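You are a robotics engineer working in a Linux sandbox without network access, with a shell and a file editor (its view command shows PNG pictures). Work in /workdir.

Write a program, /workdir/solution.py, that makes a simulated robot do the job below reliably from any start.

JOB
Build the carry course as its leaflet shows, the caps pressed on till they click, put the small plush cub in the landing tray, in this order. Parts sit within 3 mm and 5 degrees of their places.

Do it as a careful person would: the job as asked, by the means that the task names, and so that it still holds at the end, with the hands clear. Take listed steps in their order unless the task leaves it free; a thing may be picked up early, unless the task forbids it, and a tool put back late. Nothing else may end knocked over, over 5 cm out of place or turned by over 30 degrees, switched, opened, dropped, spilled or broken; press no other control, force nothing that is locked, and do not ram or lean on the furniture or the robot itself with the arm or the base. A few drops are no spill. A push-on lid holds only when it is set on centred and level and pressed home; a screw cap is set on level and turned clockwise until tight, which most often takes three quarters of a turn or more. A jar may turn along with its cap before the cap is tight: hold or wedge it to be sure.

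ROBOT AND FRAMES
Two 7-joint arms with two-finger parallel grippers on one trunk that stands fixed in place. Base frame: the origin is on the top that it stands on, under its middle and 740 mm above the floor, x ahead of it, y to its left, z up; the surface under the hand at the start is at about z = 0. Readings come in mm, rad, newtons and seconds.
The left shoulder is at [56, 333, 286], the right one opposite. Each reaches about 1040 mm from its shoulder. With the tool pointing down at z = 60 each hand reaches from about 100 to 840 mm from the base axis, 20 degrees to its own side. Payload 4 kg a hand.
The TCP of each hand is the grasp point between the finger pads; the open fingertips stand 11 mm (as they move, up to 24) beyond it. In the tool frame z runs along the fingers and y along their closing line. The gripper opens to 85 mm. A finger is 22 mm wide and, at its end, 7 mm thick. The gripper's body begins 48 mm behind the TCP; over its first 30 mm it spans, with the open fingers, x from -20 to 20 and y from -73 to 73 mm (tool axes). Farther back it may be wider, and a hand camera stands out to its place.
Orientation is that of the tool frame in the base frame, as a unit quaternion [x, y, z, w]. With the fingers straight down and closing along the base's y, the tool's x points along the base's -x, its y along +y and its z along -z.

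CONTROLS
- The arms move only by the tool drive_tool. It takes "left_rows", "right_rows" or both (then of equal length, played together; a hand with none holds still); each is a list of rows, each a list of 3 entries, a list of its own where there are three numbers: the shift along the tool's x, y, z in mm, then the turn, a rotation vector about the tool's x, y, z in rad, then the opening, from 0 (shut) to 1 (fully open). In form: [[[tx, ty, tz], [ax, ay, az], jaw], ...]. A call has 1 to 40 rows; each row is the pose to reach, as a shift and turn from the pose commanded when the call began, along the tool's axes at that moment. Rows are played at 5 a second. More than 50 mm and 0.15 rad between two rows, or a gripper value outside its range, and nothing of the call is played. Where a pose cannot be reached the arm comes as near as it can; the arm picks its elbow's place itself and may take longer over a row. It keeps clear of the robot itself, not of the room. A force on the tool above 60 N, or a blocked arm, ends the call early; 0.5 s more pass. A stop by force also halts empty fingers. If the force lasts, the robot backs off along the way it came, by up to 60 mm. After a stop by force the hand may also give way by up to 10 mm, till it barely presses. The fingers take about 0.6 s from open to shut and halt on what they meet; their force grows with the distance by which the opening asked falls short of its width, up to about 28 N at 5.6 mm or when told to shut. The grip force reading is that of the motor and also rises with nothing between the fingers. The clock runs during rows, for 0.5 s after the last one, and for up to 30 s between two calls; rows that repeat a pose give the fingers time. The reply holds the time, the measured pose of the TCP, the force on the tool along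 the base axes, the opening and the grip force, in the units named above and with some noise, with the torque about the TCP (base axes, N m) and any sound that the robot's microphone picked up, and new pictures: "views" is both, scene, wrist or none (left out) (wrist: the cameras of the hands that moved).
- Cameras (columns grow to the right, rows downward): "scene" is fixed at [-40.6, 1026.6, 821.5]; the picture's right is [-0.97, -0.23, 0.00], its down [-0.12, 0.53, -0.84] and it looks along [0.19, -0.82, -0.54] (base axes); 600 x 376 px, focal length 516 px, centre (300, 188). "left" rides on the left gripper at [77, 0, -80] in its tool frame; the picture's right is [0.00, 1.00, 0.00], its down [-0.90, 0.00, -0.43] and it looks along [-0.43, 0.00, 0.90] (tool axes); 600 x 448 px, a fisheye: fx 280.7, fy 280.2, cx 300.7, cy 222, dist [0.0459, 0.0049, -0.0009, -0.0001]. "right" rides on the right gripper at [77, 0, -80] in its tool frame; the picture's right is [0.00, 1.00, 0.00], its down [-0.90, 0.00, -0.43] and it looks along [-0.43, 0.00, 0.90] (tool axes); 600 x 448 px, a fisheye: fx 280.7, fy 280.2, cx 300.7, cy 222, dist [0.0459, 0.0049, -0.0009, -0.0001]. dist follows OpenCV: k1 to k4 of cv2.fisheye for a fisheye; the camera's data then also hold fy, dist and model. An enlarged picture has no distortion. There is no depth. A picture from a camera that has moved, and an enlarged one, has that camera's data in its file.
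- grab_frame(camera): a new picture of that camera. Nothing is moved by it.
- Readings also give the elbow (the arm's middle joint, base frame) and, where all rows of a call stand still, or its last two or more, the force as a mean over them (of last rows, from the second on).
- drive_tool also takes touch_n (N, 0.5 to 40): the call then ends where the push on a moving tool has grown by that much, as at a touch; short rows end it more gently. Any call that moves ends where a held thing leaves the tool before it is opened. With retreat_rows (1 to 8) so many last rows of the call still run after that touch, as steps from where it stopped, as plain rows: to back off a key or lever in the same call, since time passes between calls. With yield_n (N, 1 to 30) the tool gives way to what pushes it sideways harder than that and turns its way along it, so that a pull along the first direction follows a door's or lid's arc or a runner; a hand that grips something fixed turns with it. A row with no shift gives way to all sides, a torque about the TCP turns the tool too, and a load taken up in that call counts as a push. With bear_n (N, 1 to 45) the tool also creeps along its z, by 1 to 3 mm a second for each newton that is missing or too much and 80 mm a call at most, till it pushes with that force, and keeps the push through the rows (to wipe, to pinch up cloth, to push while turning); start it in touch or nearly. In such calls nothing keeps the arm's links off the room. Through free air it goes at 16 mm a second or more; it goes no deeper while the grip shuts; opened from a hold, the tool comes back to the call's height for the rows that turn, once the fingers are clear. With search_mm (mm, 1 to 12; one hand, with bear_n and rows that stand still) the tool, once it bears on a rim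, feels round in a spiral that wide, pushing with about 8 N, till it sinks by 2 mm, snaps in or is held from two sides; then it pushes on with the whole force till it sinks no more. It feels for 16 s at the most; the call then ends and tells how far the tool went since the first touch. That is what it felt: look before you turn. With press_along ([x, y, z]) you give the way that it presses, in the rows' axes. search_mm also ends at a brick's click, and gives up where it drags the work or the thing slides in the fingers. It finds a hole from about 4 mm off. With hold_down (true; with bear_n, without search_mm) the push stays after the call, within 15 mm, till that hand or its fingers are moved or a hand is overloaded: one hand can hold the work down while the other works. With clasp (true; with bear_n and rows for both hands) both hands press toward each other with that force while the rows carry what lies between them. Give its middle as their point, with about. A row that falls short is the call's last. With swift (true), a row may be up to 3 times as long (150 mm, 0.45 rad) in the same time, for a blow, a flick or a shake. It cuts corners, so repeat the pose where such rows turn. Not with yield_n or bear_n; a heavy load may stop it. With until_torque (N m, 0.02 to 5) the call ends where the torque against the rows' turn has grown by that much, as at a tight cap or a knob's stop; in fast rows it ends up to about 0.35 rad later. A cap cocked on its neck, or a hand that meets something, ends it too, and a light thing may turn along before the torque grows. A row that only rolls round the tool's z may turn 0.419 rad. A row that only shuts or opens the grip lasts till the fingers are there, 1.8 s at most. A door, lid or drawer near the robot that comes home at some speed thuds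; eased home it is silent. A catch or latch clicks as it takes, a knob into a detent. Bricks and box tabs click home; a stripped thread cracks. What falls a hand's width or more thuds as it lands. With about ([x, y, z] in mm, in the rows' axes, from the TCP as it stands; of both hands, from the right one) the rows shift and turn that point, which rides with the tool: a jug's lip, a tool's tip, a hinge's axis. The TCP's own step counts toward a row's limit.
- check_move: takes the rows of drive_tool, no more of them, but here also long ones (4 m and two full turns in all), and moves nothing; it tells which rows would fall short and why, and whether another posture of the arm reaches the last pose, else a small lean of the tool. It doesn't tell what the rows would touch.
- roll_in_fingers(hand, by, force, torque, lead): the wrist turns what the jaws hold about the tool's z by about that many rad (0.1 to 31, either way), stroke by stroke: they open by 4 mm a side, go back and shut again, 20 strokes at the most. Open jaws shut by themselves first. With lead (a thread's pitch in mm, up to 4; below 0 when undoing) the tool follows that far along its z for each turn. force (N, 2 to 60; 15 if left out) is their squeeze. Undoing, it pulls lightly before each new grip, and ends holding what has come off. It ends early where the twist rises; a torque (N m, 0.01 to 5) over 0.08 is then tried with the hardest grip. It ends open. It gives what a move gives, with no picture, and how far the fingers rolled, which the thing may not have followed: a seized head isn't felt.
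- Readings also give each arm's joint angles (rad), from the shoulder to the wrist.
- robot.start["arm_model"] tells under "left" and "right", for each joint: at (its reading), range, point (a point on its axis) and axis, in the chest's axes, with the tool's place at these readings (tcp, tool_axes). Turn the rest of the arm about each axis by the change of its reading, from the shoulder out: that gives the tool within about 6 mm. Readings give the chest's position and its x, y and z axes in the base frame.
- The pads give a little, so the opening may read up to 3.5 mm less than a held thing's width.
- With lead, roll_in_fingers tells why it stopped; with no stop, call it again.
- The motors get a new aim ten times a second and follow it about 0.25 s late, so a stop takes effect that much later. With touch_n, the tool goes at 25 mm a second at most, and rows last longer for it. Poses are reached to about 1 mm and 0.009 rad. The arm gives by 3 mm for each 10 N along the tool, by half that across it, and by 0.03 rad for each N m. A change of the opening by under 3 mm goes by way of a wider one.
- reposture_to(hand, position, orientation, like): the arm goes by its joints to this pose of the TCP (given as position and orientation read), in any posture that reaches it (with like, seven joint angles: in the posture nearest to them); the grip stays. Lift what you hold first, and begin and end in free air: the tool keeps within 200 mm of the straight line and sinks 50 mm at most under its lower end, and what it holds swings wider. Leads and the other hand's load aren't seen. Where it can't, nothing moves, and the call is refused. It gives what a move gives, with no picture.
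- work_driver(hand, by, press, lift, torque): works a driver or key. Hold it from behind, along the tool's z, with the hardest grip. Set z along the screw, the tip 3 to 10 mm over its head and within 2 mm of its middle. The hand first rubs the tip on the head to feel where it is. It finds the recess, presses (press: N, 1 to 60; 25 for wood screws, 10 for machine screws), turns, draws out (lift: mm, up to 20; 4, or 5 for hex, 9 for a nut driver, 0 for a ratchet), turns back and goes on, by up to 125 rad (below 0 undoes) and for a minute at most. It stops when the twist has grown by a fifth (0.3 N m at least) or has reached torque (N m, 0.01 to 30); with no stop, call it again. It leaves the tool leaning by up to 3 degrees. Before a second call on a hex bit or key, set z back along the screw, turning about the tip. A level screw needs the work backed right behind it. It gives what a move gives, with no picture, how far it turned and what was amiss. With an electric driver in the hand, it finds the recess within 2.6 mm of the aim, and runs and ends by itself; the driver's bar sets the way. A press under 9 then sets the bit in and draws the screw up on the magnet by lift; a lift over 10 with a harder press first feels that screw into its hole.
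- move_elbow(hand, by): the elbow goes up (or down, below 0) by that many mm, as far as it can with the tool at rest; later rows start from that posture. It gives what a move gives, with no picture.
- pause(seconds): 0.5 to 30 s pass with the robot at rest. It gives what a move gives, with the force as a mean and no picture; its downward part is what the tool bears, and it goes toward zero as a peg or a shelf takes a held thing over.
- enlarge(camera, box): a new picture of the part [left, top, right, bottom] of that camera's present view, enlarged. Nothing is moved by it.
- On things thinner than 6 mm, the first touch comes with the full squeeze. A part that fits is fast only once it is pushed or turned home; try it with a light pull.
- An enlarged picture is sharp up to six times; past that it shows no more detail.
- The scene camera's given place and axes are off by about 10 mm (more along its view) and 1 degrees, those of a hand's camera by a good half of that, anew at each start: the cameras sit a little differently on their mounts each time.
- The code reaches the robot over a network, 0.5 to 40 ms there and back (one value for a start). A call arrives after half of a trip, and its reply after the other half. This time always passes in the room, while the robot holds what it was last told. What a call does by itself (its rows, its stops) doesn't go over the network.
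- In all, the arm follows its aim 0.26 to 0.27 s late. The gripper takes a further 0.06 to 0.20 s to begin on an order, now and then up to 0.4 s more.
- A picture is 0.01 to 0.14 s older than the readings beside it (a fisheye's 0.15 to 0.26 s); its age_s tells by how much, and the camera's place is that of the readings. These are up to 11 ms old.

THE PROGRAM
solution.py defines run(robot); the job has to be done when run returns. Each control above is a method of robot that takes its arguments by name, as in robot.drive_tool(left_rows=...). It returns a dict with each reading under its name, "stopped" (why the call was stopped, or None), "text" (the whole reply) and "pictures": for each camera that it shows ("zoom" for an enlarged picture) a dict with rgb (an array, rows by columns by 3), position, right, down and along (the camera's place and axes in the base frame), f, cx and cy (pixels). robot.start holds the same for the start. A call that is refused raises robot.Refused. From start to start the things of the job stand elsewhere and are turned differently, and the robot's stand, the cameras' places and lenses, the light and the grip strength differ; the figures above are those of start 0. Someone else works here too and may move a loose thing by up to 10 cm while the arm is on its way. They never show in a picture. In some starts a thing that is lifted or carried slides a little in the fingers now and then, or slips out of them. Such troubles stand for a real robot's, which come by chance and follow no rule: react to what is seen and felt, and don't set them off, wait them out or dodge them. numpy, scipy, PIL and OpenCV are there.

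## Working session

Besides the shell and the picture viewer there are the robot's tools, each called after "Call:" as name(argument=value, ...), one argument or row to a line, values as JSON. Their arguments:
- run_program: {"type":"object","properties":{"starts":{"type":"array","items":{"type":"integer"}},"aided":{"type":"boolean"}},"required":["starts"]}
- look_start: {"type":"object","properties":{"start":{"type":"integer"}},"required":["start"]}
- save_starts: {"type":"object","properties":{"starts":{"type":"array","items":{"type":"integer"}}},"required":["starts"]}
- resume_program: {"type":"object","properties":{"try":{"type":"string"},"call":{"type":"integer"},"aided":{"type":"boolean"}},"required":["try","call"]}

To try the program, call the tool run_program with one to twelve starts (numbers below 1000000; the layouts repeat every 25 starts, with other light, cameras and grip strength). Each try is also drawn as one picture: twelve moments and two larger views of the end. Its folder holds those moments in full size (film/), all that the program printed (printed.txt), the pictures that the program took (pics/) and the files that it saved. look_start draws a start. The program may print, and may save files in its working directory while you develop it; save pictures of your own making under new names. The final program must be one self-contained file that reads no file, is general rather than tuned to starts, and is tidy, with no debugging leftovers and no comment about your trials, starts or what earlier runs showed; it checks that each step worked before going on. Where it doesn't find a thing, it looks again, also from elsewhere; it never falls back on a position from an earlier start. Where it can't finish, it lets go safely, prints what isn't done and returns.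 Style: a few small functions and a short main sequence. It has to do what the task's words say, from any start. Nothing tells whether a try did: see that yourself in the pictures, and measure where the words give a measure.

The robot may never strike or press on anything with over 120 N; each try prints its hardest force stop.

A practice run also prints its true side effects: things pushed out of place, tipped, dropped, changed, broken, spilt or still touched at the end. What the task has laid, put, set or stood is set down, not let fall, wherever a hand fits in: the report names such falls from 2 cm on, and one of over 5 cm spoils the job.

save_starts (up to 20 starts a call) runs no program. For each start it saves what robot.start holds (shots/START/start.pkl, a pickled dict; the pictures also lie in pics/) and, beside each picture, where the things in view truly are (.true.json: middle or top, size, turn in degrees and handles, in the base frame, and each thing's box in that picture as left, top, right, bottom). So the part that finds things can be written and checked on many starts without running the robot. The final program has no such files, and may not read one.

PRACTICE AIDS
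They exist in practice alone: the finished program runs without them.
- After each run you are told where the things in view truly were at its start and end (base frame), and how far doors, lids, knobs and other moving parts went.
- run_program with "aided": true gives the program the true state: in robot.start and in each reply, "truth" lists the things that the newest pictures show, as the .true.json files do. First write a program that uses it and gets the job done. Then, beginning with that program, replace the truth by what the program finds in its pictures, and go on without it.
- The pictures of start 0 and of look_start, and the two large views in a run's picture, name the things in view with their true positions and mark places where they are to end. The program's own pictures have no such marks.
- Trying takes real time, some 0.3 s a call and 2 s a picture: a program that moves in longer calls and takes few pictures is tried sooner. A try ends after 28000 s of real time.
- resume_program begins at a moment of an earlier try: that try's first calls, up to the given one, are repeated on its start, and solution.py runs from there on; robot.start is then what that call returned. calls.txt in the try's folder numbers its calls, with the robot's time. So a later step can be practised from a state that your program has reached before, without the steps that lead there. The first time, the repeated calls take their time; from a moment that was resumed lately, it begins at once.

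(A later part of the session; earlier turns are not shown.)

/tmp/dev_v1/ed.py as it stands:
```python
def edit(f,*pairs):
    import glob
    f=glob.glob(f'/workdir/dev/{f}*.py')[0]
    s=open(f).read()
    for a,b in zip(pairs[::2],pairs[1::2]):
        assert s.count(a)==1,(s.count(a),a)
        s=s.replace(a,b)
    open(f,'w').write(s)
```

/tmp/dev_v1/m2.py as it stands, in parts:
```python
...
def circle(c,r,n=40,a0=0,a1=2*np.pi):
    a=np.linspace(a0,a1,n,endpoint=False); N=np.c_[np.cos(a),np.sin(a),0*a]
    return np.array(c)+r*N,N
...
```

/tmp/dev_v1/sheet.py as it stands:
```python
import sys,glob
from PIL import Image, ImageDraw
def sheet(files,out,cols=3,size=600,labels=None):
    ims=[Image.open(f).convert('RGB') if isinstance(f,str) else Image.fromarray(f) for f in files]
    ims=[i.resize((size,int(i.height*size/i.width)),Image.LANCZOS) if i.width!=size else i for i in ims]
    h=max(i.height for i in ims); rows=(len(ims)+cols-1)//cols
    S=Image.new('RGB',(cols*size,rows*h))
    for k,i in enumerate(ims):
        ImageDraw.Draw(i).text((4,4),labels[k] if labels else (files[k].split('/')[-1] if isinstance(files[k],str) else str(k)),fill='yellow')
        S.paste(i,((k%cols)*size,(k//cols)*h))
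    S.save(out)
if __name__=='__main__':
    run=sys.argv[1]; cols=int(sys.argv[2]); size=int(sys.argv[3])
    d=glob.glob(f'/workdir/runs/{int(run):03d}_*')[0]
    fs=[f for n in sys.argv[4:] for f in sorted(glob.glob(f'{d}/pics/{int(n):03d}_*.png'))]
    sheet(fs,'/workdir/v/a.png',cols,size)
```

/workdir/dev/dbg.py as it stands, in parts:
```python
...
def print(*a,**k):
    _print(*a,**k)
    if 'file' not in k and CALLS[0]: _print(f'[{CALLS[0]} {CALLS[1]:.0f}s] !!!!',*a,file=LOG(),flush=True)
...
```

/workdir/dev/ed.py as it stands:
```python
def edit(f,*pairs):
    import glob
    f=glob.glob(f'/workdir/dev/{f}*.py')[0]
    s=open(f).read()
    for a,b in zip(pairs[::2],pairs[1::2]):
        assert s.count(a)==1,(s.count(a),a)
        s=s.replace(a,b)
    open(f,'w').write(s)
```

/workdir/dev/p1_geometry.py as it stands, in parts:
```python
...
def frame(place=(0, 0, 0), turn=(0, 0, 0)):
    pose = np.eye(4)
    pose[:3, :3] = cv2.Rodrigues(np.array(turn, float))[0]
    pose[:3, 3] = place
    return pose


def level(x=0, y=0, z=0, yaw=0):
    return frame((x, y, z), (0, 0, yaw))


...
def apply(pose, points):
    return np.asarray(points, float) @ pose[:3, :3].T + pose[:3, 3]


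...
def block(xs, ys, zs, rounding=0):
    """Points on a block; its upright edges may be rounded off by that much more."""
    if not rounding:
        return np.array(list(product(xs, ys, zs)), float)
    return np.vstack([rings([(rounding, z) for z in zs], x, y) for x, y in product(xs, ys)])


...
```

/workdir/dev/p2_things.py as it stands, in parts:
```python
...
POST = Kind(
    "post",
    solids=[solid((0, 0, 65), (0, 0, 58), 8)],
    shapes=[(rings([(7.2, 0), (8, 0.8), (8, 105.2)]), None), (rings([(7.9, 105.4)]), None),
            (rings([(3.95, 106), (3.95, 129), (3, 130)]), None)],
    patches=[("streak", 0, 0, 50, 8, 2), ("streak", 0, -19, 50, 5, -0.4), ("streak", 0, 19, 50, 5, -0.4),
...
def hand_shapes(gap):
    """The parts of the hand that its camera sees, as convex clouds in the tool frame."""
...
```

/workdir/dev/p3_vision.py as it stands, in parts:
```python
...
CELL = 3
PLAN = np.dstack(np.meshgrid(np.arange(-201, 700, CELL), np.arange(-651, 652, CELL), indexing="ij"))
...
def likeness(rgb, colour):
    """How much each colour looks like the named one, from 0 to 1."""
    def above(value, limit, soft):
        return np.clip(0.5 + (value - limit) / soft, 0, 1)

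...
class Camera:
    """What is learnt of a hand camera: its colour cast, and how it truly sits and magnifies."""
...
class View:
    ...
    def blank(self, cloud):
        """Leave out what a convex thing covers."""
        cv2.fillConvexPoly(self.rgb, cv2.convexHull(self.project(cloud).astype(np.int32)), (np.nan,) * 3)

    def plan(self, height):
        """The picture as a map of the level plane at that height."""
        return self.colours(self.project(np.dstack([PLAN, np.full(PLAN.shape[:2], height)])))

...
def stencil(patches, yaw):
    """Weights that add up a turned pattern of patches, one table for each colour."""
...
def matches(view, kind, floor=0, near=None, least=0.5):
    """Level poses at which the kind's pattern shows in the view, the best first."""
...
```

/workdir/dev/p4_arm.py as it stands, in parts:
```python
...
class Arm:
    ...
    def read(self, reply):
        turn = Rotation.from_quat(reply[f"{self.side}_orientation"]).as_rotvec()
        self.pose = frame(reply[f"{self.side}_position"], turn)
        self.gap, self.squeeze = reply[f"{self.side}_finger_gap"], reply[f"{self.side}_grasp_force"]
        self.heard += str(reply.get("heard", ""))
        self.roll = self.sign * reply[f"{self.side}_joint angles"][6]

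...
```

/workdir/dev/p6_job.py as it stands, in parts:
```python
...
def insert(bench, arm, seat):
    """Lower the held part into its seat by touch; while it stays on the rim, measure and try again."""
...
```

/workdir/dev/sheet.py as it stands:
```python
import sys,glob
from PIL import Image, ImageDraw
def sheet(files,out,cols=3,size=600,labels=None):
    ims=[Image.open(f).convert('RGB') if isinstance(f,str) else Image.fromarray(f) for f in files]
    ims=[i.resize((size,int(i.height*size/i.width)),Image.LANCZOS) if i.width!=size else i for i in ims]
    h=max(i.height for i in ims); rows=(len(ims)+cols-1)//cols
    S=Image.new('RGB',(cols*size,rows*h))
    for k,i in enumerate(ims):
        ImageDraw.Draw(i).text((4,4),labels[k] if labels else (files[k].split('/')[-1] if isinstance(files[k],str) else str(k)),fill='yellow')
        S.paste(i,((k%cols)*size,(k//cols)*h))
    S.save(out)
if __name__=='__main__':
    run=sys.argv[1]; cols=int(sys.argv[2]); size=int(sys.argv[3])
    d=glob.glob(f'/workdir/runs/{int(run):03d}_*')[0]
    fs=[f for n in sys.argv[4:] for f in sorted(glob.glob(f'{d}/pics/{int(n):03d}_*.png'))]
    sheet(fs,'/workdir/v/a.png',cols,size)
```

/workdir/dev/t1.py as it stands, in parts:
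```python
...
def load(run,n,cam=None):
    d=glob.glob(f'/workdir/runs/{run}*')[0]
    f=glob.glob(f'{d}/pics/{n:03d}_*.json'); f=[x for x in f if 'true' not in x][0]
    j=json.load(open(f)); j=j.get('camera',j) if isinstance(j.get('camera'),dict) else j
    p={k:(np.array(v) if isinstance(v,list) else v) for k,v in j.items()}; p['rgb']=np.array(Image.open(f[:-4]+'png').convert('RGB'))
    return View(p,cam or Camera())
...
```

View /workdir/v/a.png

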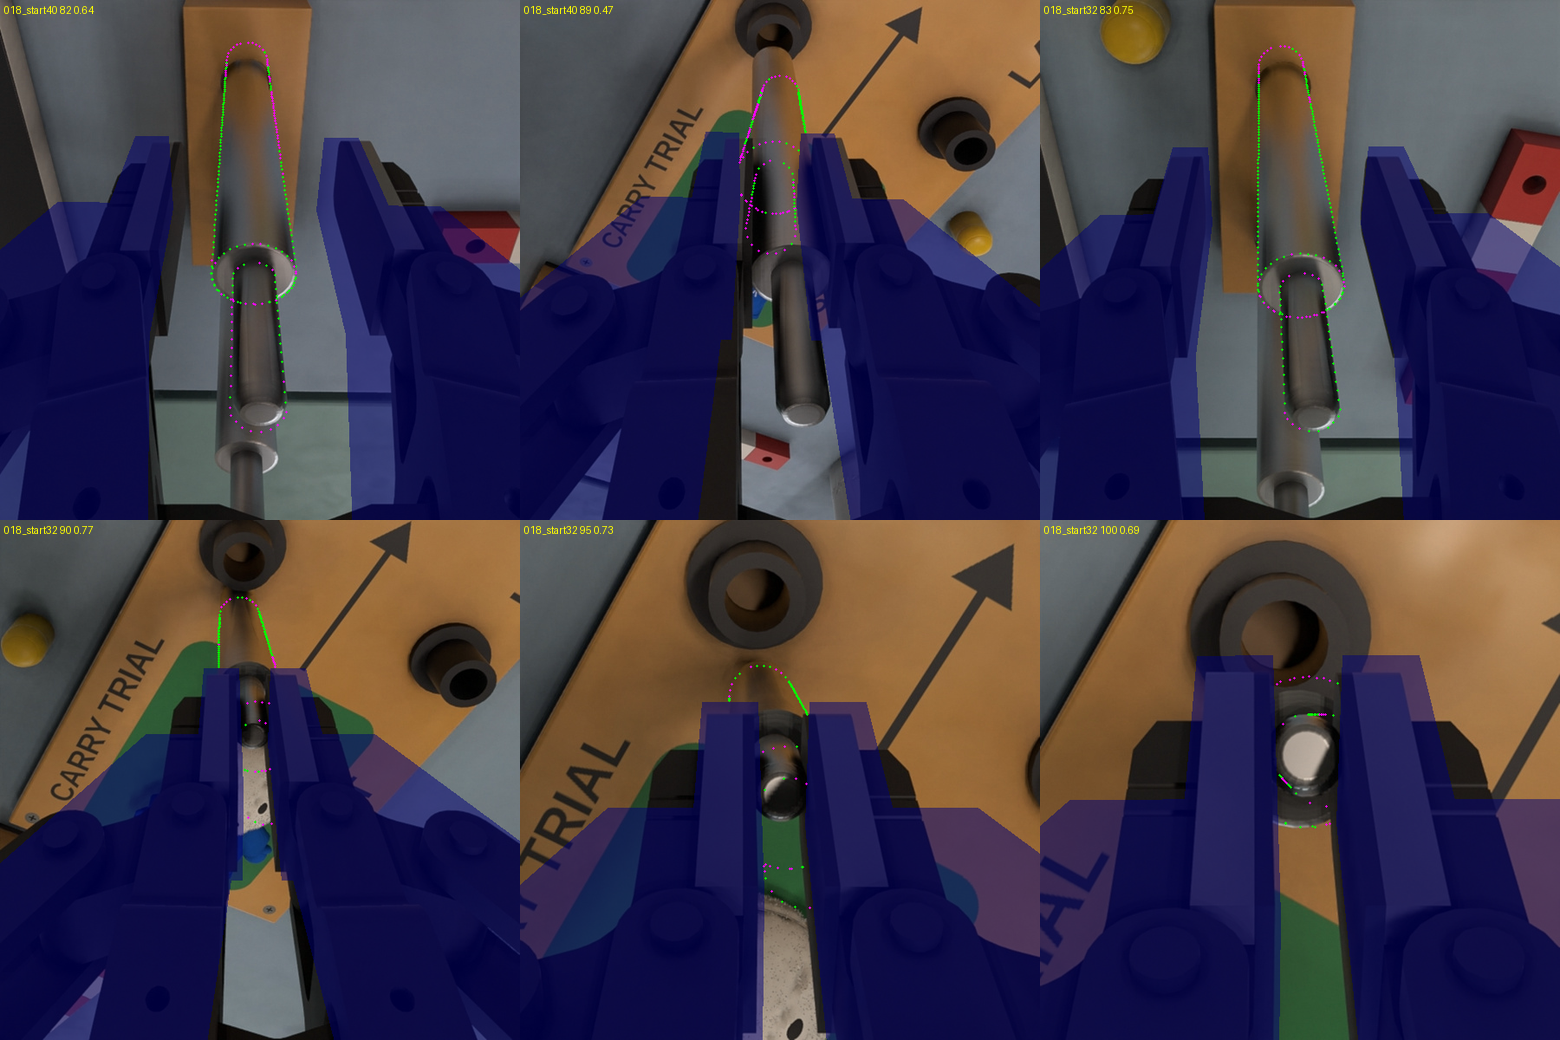

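View /workdir/v/b.png

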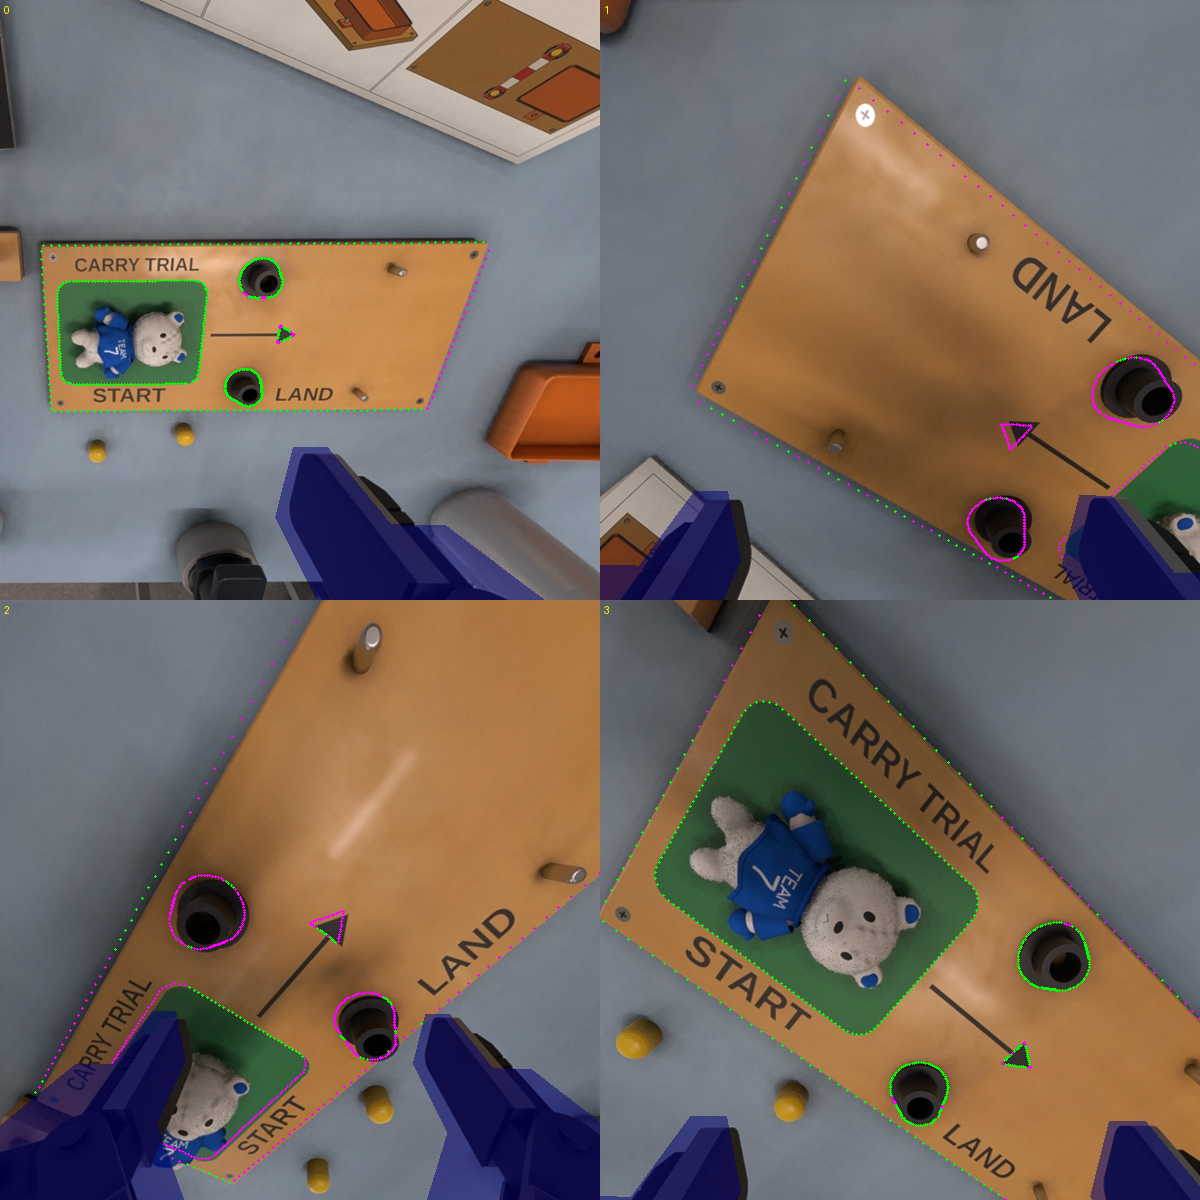

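```bash
cd /workdir; for s in 40 32; do echo == $s; awk -F'[][ ]' '$2>'$([ $s = 40 ] && echo 215 || echo 140) runs/018_start$s/log.txt | grep -E "located|chosen|!!!!|gripped" | cut -c1-150 | head -34; done; grep -A12 "shove" runs/018_start86/log.txt | grep -E "shove|touch_n': (25|4)|!!!!" | cut -c1-130 | head -20
```

```text
== 40
[216 297s] !!!! the post does not go into its place; trying again
[275 369s] located post (171.2,-307.6,16.4 y-1.3 t89.0) 0.51 (170.8,-305.3,8.0 y-0.7 t90.0) 0.38
[278 373s] chosen right 30.14 (245.3,-309.3,37.8 y178.7 t33.0) (378.0,-19.6,90.5 y-90.0 t56.0) 38
[284 379s] !!!! the post is no longer where it was; trying again
[347 448s] located post (174.6,-310.6,23.4 y0.0 t87.4) 0.46 (171.5,-308.4,16.4 y-1.1 t89.0) 0.38
[350 453s] chosen right 22.41 (249.6,-310.5,31.6 y-180.0 t36.6) (378.0,-11.1,90.5 y-90.0 t56.0) 38
[361 467s] !!!! the post is no longer where it was; trying again
[408 521s] located post (157.8,-315.8,-1.9 y0.7 t86.2) 0.45 (168.3,-309.8,23.4 y-0.7 t87.4) 0.26
[420 537s] located post (171.5,-308.6,18.3 y-0.6 t89.5) 0.5 (171.0,-305.9,8.0 y0.5 t90.0) 0.27
[423 542s] chosen right 30.38 (246.2,-309.4,37.7 y179.4 t34.5) (378.0,-19.6,90.5 y-90.0 t56.0) 38
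[429 548s] !!!! the post is no longer where it was; trying again
[486 616s] located post (171.1,-308.0,16.7 y-1.1 t89.2) 0.47 (170.8,-305.5,8.0 y-0.7 t90.0) 0.36
[489 621s] chosen right 30.18 (245.4,-309.5,37.8 y178.9 t33.2) (378.0,-19.6,90.5 y-90.0 t56.0) 38
[495 627s] !!!! the post is no longer where it was; trying again
[550 695s] located post (171.2,-308.0,16.3 y-1.3 t88.0) 0.47 (170.8,-305.7,8.0 y-0.1 t90.0) 0.34
[553 700s] chosen right 29.55 (264.9,-310.1,39.7 y178.7 t32.0) (378.0,-19.6,110.5 y-90.0 t56.0) 38
[559 706s] !!!! the post is no longer where it was; trying again
[608 762s] located post (164.4,-314.2,1.9 y-0.6 t88.3) 0.39 (170.6,-311.0,16.3 y-0.1 t88.0) 0.34
[620 778s] located post (171.0,-307.9,16.5 y-1.0 t89.1) 0.51 (170.6,-305.9,8.0 y0.5 t90.0) 0.31
[623 782s] chosen right 30.16 (245.2,-309.2,37.8 y179.0 t33.1) (378.0,-19.6,90.5 y-90.0 t56.0) 38
[629 788s] !!!! the post is no longer where it was; trying again
[632 792s] !!!! Stopped: the post could not be put in its place. Not done: post, post, crossbar, cap, cap, tray, cub
== 32
[150 193s] !!!! the left arm did not get through; trying again
[173 224s] located post (401.9,323.9,1.7 y90.1 t0.3) 0.8 (401.8,323.3,4.0 y90.1 t0.0) 0.77
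[174 224s] chosen left 6.34 (401.8,320.4,101.8 y-89.9 t12.0) (376.3,2.0,113.8 y149.9 t12.0) 38
[187 241s] gripped (400.3,319.5,103.2 y-89.9 t11.8) 15.7 28.7 -0.13
[193 250s] !!!! the post does not go into its place; trying again
[227 290s] located post (180.1,2.9,1.2 y-90.2 t0.2) 0.88 (179.4,2.4,0.0 y-90.2 t0.2) 0.82
[228 290s] chosen left 6.36 (181.9,4.2,97.8 y29.8 t12.1) (376.3,2.0,113.8 y149.9 t12.0) 38
[241 309s] gripped (182.8,3.6,99.5 y29.7 t12.0) 15.8 28.6 -0.67
[247 317s] !!!! the post does not go into its place; trying again
[279 356s] located post (180.7,0.8,0.2 y-0.0 t0.3) 0.87 (180.1,0.5,-0.4 y-0.0 t0.1) 0.85
[280 356s] chosen left 6.35 (182.6,2.0,97.3 y30.0 t12.0) (376.3,2.0,113.8 y149.9 t12.0) 38
[292 374s] gripped (184.3,2.2,98.4 y30.0 t11.9) 15.6 29.2 0.04
[298 382s] !!!! the post does not go into its place; trying again
[330 420s] located post (181.3,1.4,1.8 y90.1 t0.2) 0.85 (179.6,0.5,-1.0 y90.1 t0.2) 0.61
[331 420s] chosen left 6.35 (183.6,2.9,99.5 y30.1 t11.9) (376.3,2.0,113.8 y149.9 t12.0) 38
[345 441s] gripped (181.6,0.4,100.5 y30.1 t11.8) 15.4 29.0 -0.16
[351 449s] !!!! the post does not go into its place; trying again
[385 488s] located post (181.0,2.3,1.5 y-179.9 t0.2) 0.87 (180.0,1.6,-1.0 y-179.9 t0.3) 0.72
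[386 488s] chosen left 6.34 (182.1,3.0,96.8 y30.1 t11.7) (376.3,2.0,113.8 y149.9 t12.0) 38
[399 507s] gripped (183.1,2.0,96.8 y30.0 t11.7) 15.7 29.1 -0.81
[402 511s] !!!! the post is not in the fingers; trying again
[441 557s] located post (286.7,-296.0,9.5 y-109.5 t86.3) 0.41 (285.2,-299.2,8.0 y-110.5 t90.0) 0.35
[455 576s] located post (286.0,-315.8,30.6 y-110.3 t87.8) 0.46 (289.2,-293.3,8.0 y-109.7 t90.0) 0.36
[458 581s] chosen right 15.98 (260.1,-386.1,39.3 y69.7 t36.2) (379.4,-11.7,90.5 y-90.0 t56.0) 38
[470 597s] gripped (260.8,-388.1,40.0 y70.2 t36.0) 3.0 24.2 -1.55
[476 610s] !!!! the right hand met something on its way; trying again
[546 701s] located post (0.2,37.4,15.0 y46.8 t86.1) 0.39 (-3.2,37.9,8.0 y45.3 t90.0) 0.39
[562 720s] located post (438.2,484.8,-29.3 y1.1 t77.4) 0.28 (431.9,488.1,8.0 y-0.4 t90.0) 0.24
[584 748s] located post (1.1,51.8,5.3 y46.2 t85.0) 0.43 (2.7,50.7,8.0 y44.7 t90.0) 0.29
[616 794s] located post (430.0,244.8,19.1 y89.9 t89.7) 0.45 (426.7,244.6,8.0 y90.0 t90.0) 0.31
[622 801s] located post (385.8,246.1,16.9 y89.5 t89.1) 0.48 (379.8,246.4,8.0 y88.4 t90.0) 0.22
[622 801s] !!!! no hand can get at the post; trying again
[624 804s] !!!! Stopped: the post could not be put in its place. Not done: post, post, crossbar, cap, cap, tray, cub
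[228 293s] shove -2.38 (371.1,219.1,41.4 y180.0 t0.0) (426.1,219.1,41.4 y180.0 t0.0)
[236 304s]    drive left {'touch_n': 4} [372.3, 219.1, 41.5] F [0.3, 0.7, 0.0] gap 0.0  
[237 306s]    drive left {'touch_n': 25} [380.7, 220.0, 42.5] F [-1.1, 0.0, 0.4] gap 0.0 row 10 (left hand): the force on the tool
[250 321s] shove -4.11 (373.0,219.1,41.4 y180.0 t0.0) (428.0,219.1,41.4 y180.0 t0.0)
[259 333s]    drive left {'touch_n': 4} [372.4, 219.2, 41.1] F [-0.3, 0.6, 0.0] gap 0.2  
[260 335s]    drive left {'touch_n': 25} [381.3, 219.7, 41.7] F [-1.1, -0.5, -0.4] gap 0.2 row 10 (left hand): the force on the to
[304 393s] shove -4.44 (373.4,218.9,41.4 y180.0 t0.0) (428.4,218.9,41.4 y180.0 t0.0)
[312 405s]    drive left {'touch_n': 4} [373.3, 218.2, 41.3] F [0.8, -0.1, 0.4] gap 0.1  
[313 408s]    drive left {'touch_n': 25} [383.3, 218.5, 43.4] F [-1.5, 0.0, 1.2] gap 0.1 row 10 (left hand): the force on the tool
[354 457s] shove -11.09 (374.7,219.7,44.8 y180.0 t0.0) (429.7,219.7,44.8 y180.0 t0.0)
[362 467s]    drive left {'touch_n': 4} [375.2, 221.0, 45.2] F [-0.3, -0.4, 0.3] gap 0.0  
[363 470s]    drive left {'touch_n': 25} [386.6, 219.7, 45.7] F [-0.3, 0.0, 0.1] gap 0.0 row 10 (left hand): the force on the tool
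[405 520s] shove -14.59 (377.3,219.3,46.4 y180.0 t0.0) (432.3,219.3,46.4 y180.0 t0.0)
[413 530s]    drive left {'touch_n': 4} [377.3, 219.2, 46.9] F [0.1, -0.5, -0.1] gap 0.0  
[414 535s]    drive left {'touch_n': 25} [430.0, 219.0, 46.3] F [0.0, -0.5, 0.0] gap 0.0  
[415 535s]    drive left {'touch_n': 25} [432.6, 219.1, 46.5] F [0.0, 0.3, 0.1] gap 0.0  
[416 537s] !!!! Stopped: the cap could not be put in its place. Not done: cap, tray, cub
```

```bash
cd /workdir; ls runs/018_start40/pics | grep -E "_(left|right).png" | tr '\n' ' '; echo;  ls runs/018_start32/pics | grep -E "_(left|right).png" | tr '\n' ' '; grep -n -E "sight cub" runs/018_start40/log.txt | head -12 | cut -c1-30 | tr '\n' ' '; cat runs/018_start40/pics/0*_left.json | head -c 700
```

```text
000_left.png 000_right.png 010_right.png 012_right.png 044_left.png 046_left.png 074_left.png 076_left.png 124_left.png 266_left.png 287_right.png 302_right.png 332_left.png 355_right.png 372_right.png 413_left.png 434_right.png 454_right.png 484_left.png 504_right.png 521_right.png 552_left.png 573_right.png 589_right.png 618_left.png 641_right.png 661_right.png 
000_left.png 000_right.png 012_right.png 014_right.png 046_left.png 048_left.png 076_left.png 078_left.png 190_left.png 240_left.png 298_left.png 352_left.png 408_left.png 454_left.png 473_right.png 491_right.png 540_left.png 559_right.png 574_right.png 586_left.png 605_left.png 625_right.png 646_left.png 656_left.png 17:[64 92s] sight cub (321.0,1 40:[105 146s] sight cub (321.0 128:[233 320s] sight cub (324. 140:[253 343s] sight cub (321. 161:[295 395s] sight cub (321. 174:[317 419s] sight cub (321. 184:[333 435s] sight cub (495. 203:[372 483s] sight cub (324. 215:[392 506s] sight cub (321. 226:[412 526s] sight cub (495. 239:[440 564s] sight cub (324.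 251:[460 587s] sight cub (321. {"position": [433.7, 533.3, 337.1], "right": [0.0007, 1.0, -0.0009], "down": [0.9029, -0.0003, 0.4298], "along": [0.4298, -0.0011, -0.9029], "f": 280.7, "cx": 300.7, "cy": 222.0, "fy": 280.2, "dist": [0.0459, 0.0049, -0.0009, -0.0001], "model": "fisheye", "age_s": 0.207}{"position": [476.7, 150.7, 429.7], "right": [0.0011, -1.0, 0.004], "down": [-0.902, 0.0007, 0.4317], "along": [-0.4317, -0.0042, -0.902], "f": 280.7, "cx": 300.7, "cy": 222.0, "fy": 280.2, "dist": [0.0459, 0.0049, -0.0009, -0.0001], "model": "fisheye", "age_s": 0.234}{"position": [476.7, 150.7, 429.6], "right": [0.0011, -1.0, 0.0039], "down": [-0.9019, 0.0006, 0.4319], "along": [-0.4319, -0.0041, -0.9019], "f": 280.7, "cx": 
```

```bash
cd /workdir; python3 - <<'EOF'
import sys; sys.path.insert(0,'dev')
from sheet import sheet
sheet(['runs/018_start40/pics/266_left.png','runs/018_start40/pics/287_right.png','runs/018_start32/pics/454_left.png','runs/018_start32/pics/473_right.png'],'v/a.png',2,800)
EOF
```

```text
(no output)
```

View /workdir/v/a.png

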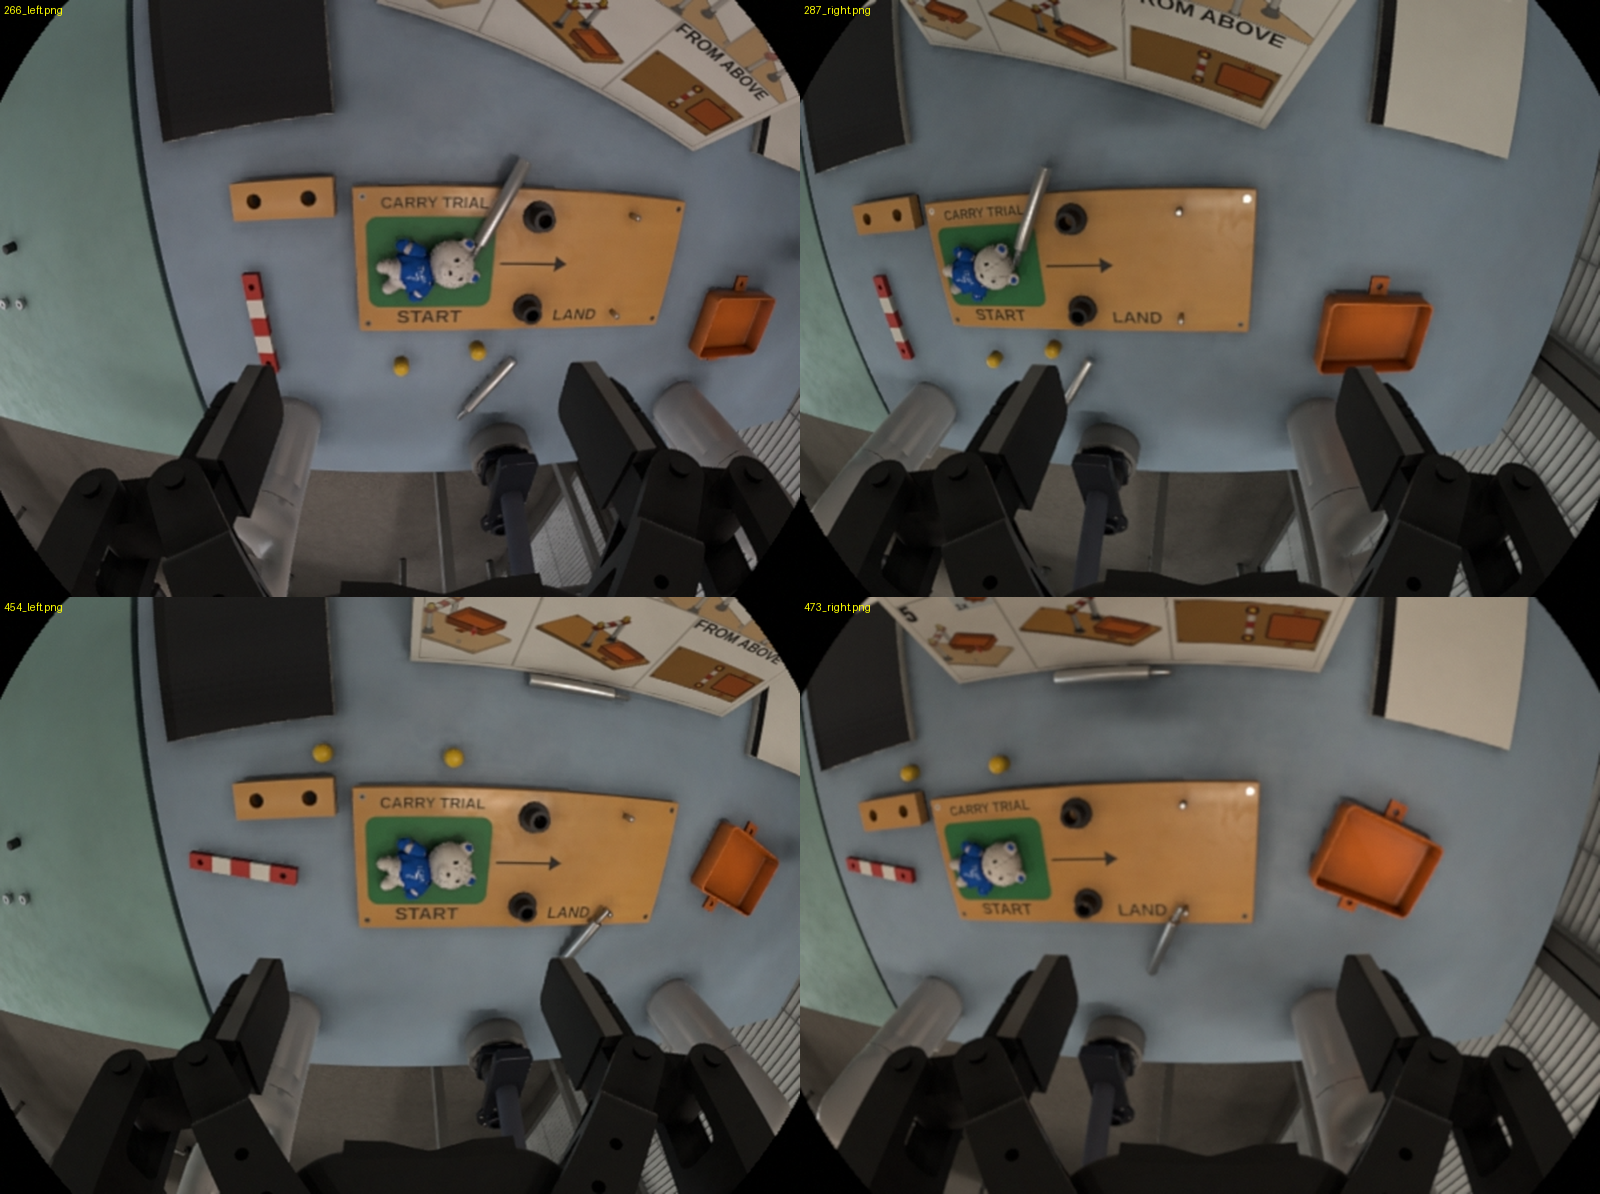

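```bash
cd /workdir; cat > /tmp/a.py <<'EOF'
exec(open('dev/t1.py').read())
def cam(run,side):
    import re
    l=[l for l in open(f'runs/{run}/log.txt') if 'calibrated '+side in l][0]
    a,b=re.findall(r'\[([^\]]*)\]',l)[1:3]
    c=Camera(); c.error=np.array(eval(a))/[1,1,1,1e3,1e3,1e3,1e3]; c.gain=np.float32(eval(b)); return c
def wide(run,n):
    side='left' if glob.glob(f'runs/{run}/pics/{n:03d}_left.png') else 'right'
    v=load(run,n,cam(run,side))
    mount=frame((77,0,-80))@frame(turn=Rotation.from_matrix(np.array([[0,1,0],[-.903,0,-.43],[-.43,0,.903]]).T).as_rotvec())
    for c in hand_shapes(85): v.blank(apply(v.given@inv(mount),c))
    return v
EOF
cp /tmp/a.py dev/t5.py; cat >> /tmp/a.py <<'EOF'
ims=[]
for run,n in (('018_start40',266),('018_start40',287),('018_start32',454),('018_start32',473)):
    v=wide(run,n); p=v.plan(10); w=likeness(p,'white')
    im=np.clip(np.nan_to_num(p),0,255).astype(np.uint8)[::-1,::-1][20:250,60:380]; w=(np.dstack([w]*3)*255).astype(np.uint8)[::-1,::-1][20:250,60:380]
    ims+=[im,w]
sheet(ims,'v/a.png',4,480)
EOF
python3 /tmp/a.py
```

```text
(no output)
```

View /workdir/v/a.png

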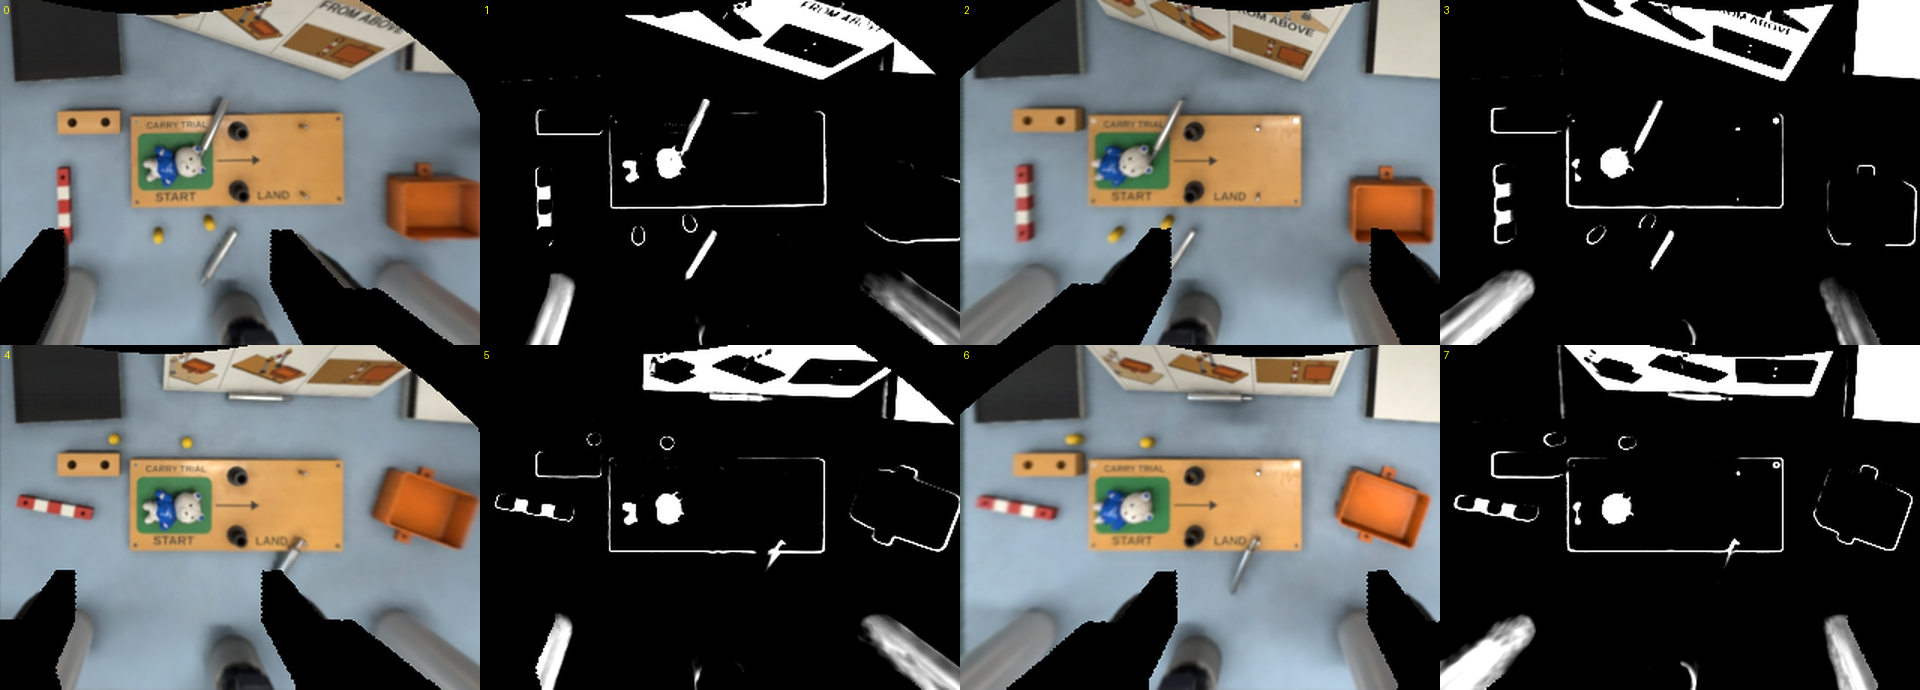

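```bash
cd /workdir; cat > /tmp/e.py <<'EOF'
import sys,re; sys.path.insert(0,'dev')
from ed import edit
edit('p2_','''    patches=[("streak", 0, 0, 50, 8, 2), ("streak", 0, -19, 50, 5, -0.4), ("streak", 0, 19, 50, 5, -0.4),
             ("streak", -95, 0, 12, 8, -0.5), ("streak", 95, 0, 12, 8, -0.5)],
''','''    patches=[("steel", 0, 0, 54, 6, 1.3), ("steel", 0, -17, 50, 5, -0.6), ("steel", 0, 17, 50, 5, -0.6),
             ("steel", -85, 0, 12, 6, -0.3), ("steel", 85, 0, 12, 6, -0.3)],
''')
edit('p3_','''    if colour == "white":
        warmth = (rgb[..., 0] - rgb[..., 2]) / (value + 1)
        return above(0.28, saturation, 0.1) * above(np.nan_to_num(warmth), -0.04, 0.06) * above(value, 110, 30)
''','''    if colour in GREYS:
        warmth = np.nan_to_num(rgb[..., 0] - rgb[..., 2]) / (value + 1)
        return (above(0.28, saturation, 0.1) * above(warmth, GREYS[colour][0], 0.06)
                * above(value, GREYS[colour][1], 30))
''','''# How far a guess may be off, along''','''GREYS = {"white": (-0.04, 110), "steel": (-0.09, 50)}      # least warmth and least brightness
# How far a guess may be off, along''',
'''def streaks(plan, yaw):
    """How clearly a map shows lines that run in that direction, from 0 to 1."""
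    dx, dy = np.nan_to_num(np.gradient(plan, axis=(0, 1)))
    along, across = (norm(dx * np.cos(way) + dy * np.sin(way), axis=2) for way in (yaw, yaw + np.pi / 2))
    return np.maximum(across - 2 * along, 0) / (across + 5)


''','',
''' for patch in kind.patches} - {"streak"}}
    scores = np.array([sum(cv2.filter2D(maps[colour] if maps else streaks(plan, yaw), -1, table,
                                        borderType=cv2.BORDER_CONSTANT)
''',''' for patch in kind.patches}}
    scores = np.array([sum(cv2.filter2D(maps[colour], -1, table, borderType=cv2.BORDER_CONSTANT)
''')
EOF
python3 /tmp/e.py; cp dev/t5.py /tmp/a.py; cat >> /tmp/a.py <<'EOF'
ims=[]
for run,n in (('018_start40',266),('018_start40',287),('018_start32',454),('018_start32',473)):
    v=wide(run,n); p=v.plan(10); w=likeness(p,'steel')
    w=(np.dstack([w]*3)*255).astype(np.uint8)
    sc=np.array([cv2.filter2D(likeness(p,'steel'),-1,stencil(POST.patches,y)['steel']) for y in POST.yaws]).max(0)
    out=[]
    for m in matches(v,POST):
        i,j=((m[:2,3]-PLAN[0,0])/CELL).astype(int); out.append(f'{m[0,3]:.0f},{m[1,3]:.0f}:{sc[i,j]:.2f}'); cv2.circle(w,(int(j),int(i)),3,(255,0,0),-1)
    print(run,n,out)
    ims+=[w[::-1,::-1][20:250,60:380].copy()]
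sheet(ims,'v/a.png',2,640)
EOF
python3 /tmp/a.py
```

```text
018_start40 266 ['129,33:1.28', '117,-177:1.03', '111,42:1.02', '147,24:0.98', '219,-498:0.96', '393,42:0.93']
018_start40 287 ['384,57:1.07', '138,30:1.02', '624,171:1.01', '585,231:1.00', '507,-156:0.99', '564,231:0.98']
018_start32 454 ['564,-303:1.05', '546,-336:1.01', '555,-282:0.95', '546,-234:0.90', '279,-474:0.90', '525,-336:0.85']
018_start32 473 ['582,-285:1.02', '561,114:0.97', '609,-63:0.96', '600,-294:0.91', '549,-216:0.89', '570,138:0.88']
```

View /workdir/v/a.png

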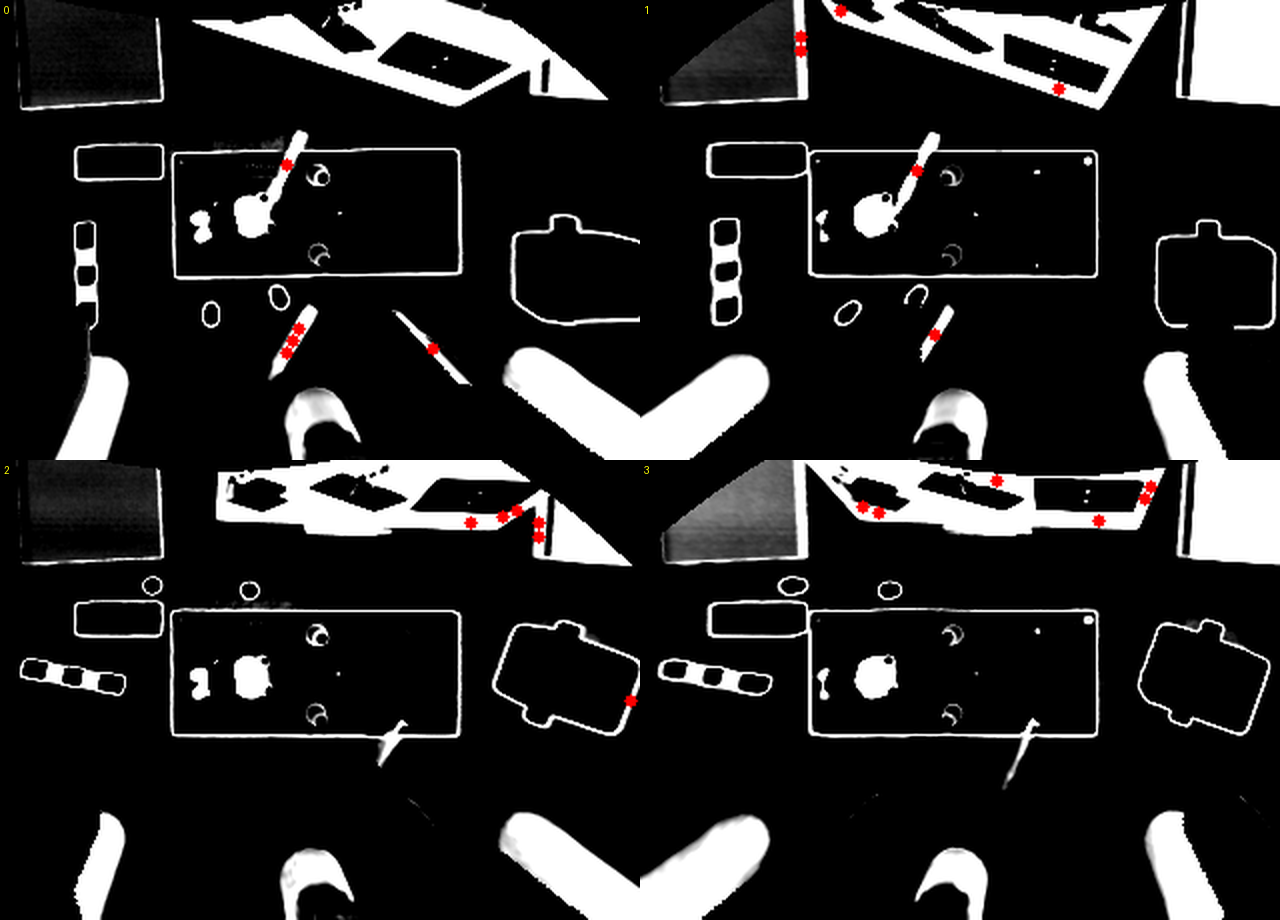

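```bash
cd /workdir; cat > /tmp/e.py <<'EOF'
import sys,re; sys.path.insert(0,'dev')
from ed import edit
edit('p3_','''    if colour in GREYS:
        warmth = np.nan_to_num(rgb[..., 0] - rgb[..., 2]) / (value + 1)
        return (above(0.28, saturation, 0.1) * above(warmth, GREYS[colour][0], 0.06)
                * above(value, GREYS[colour][1], 30))
''','''    if colour == "white":
        warmth = np.nan_to_num(rgb[..., 0] - rgb[..., 2]) / (value + 1)
        return above(0.28, saturation, 0.1) * above(warmth, -0.04, 0.06) * above(value, 110, 30)
    if colour == "steel":       # it mirrors anything, but is greyish and unlike what lies round it
        around = cv2.medianBlur(np.nan_to_num(rgb, nan=150).clip(0, 255).astype(np.uint8), 17)
        return above(np.nan_to_num(norm(rgb - around, axis=-1)), 28, 24) * above(0.36, saturation, 0.15)
''','''GREYS = {"white": (-0.04, 110), "steel": (-0.09, 50)}      # least warmth and least brightness
''','')
EOF
python3 /tmp/e.py; cp dev/t5.py /tmp/a.py; cat >> /tmp/a.py <<'EOF'
import re
ims=[]
for run,n in (('018_start40',266),('018_start40',287),('018_start32',454),('018_start32',473)):
    v=wide(run,n)
    l=[l for l in open(f'runs/{run}/log.txt') if 'sight leaflet' in l][-1]; x,y,_,a=map(float,re.findall(r'\(([-\d.]+),([-\d.]+),([-\d.]+) y([-\d.]+)',l)[0])
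    v.blank(apply(level(x,y,0,np.radians(a)),np.vstack([block((0,193),(-222,222),(0,)),block((96,),(-222,222),(275,))])))
    p=v.plan(10); w=likeness(p,'steel')
    w=(np.dstack([w]*3)*255).astype(np.uint8)
    sc=np.array([cv2.filter2D(likeness(p,'steel'),-1,stencil(POST.patches,y)['steel']) for y in POST.yaws]).max(0)
    out=[]
    for m in matches(v,POST):
        i,j=((m[:2,3]-PLAN[0,0])/CELL).astype(int); out.append(f'{m[0,3]:.0f},{m[1,3]:.0f}:{sc[i,j]:.2f}'); cv2.circle(w,(int(j),int(i)),3,(255,0,0),-1)
    print(run,n,out)
    ims+=[w[::-1,::-1][20:250,60:380].copy()]
sheet(ims,'v/a.png',2,640)
EOF
python3 /tmp/a.py
```

```text
018_start40 266 ['-39,387:1.07', '-132,78:0.90', '135,477:1.04', '-57,396:1.02', '51,348:1.00', '-18,378:1.00']
018_start40 287 ['420,471:1.05', '93,474:1.01', '399,471:0.96', '234,471:0.95', '288,471:0.94', '441,471:0.93']
018_start32 454 ['147,480:1.04', '168,480:1.00', '228,480:0.94', '189,480:0.93', '249,480:0.93', '303,480:0.93']
018_start32 473 ['555,-348:1.13', '432,279:1.03', '93,474:0.99', '423,471:0.97', '237,471:0.95', '534,-345:0.94']
```

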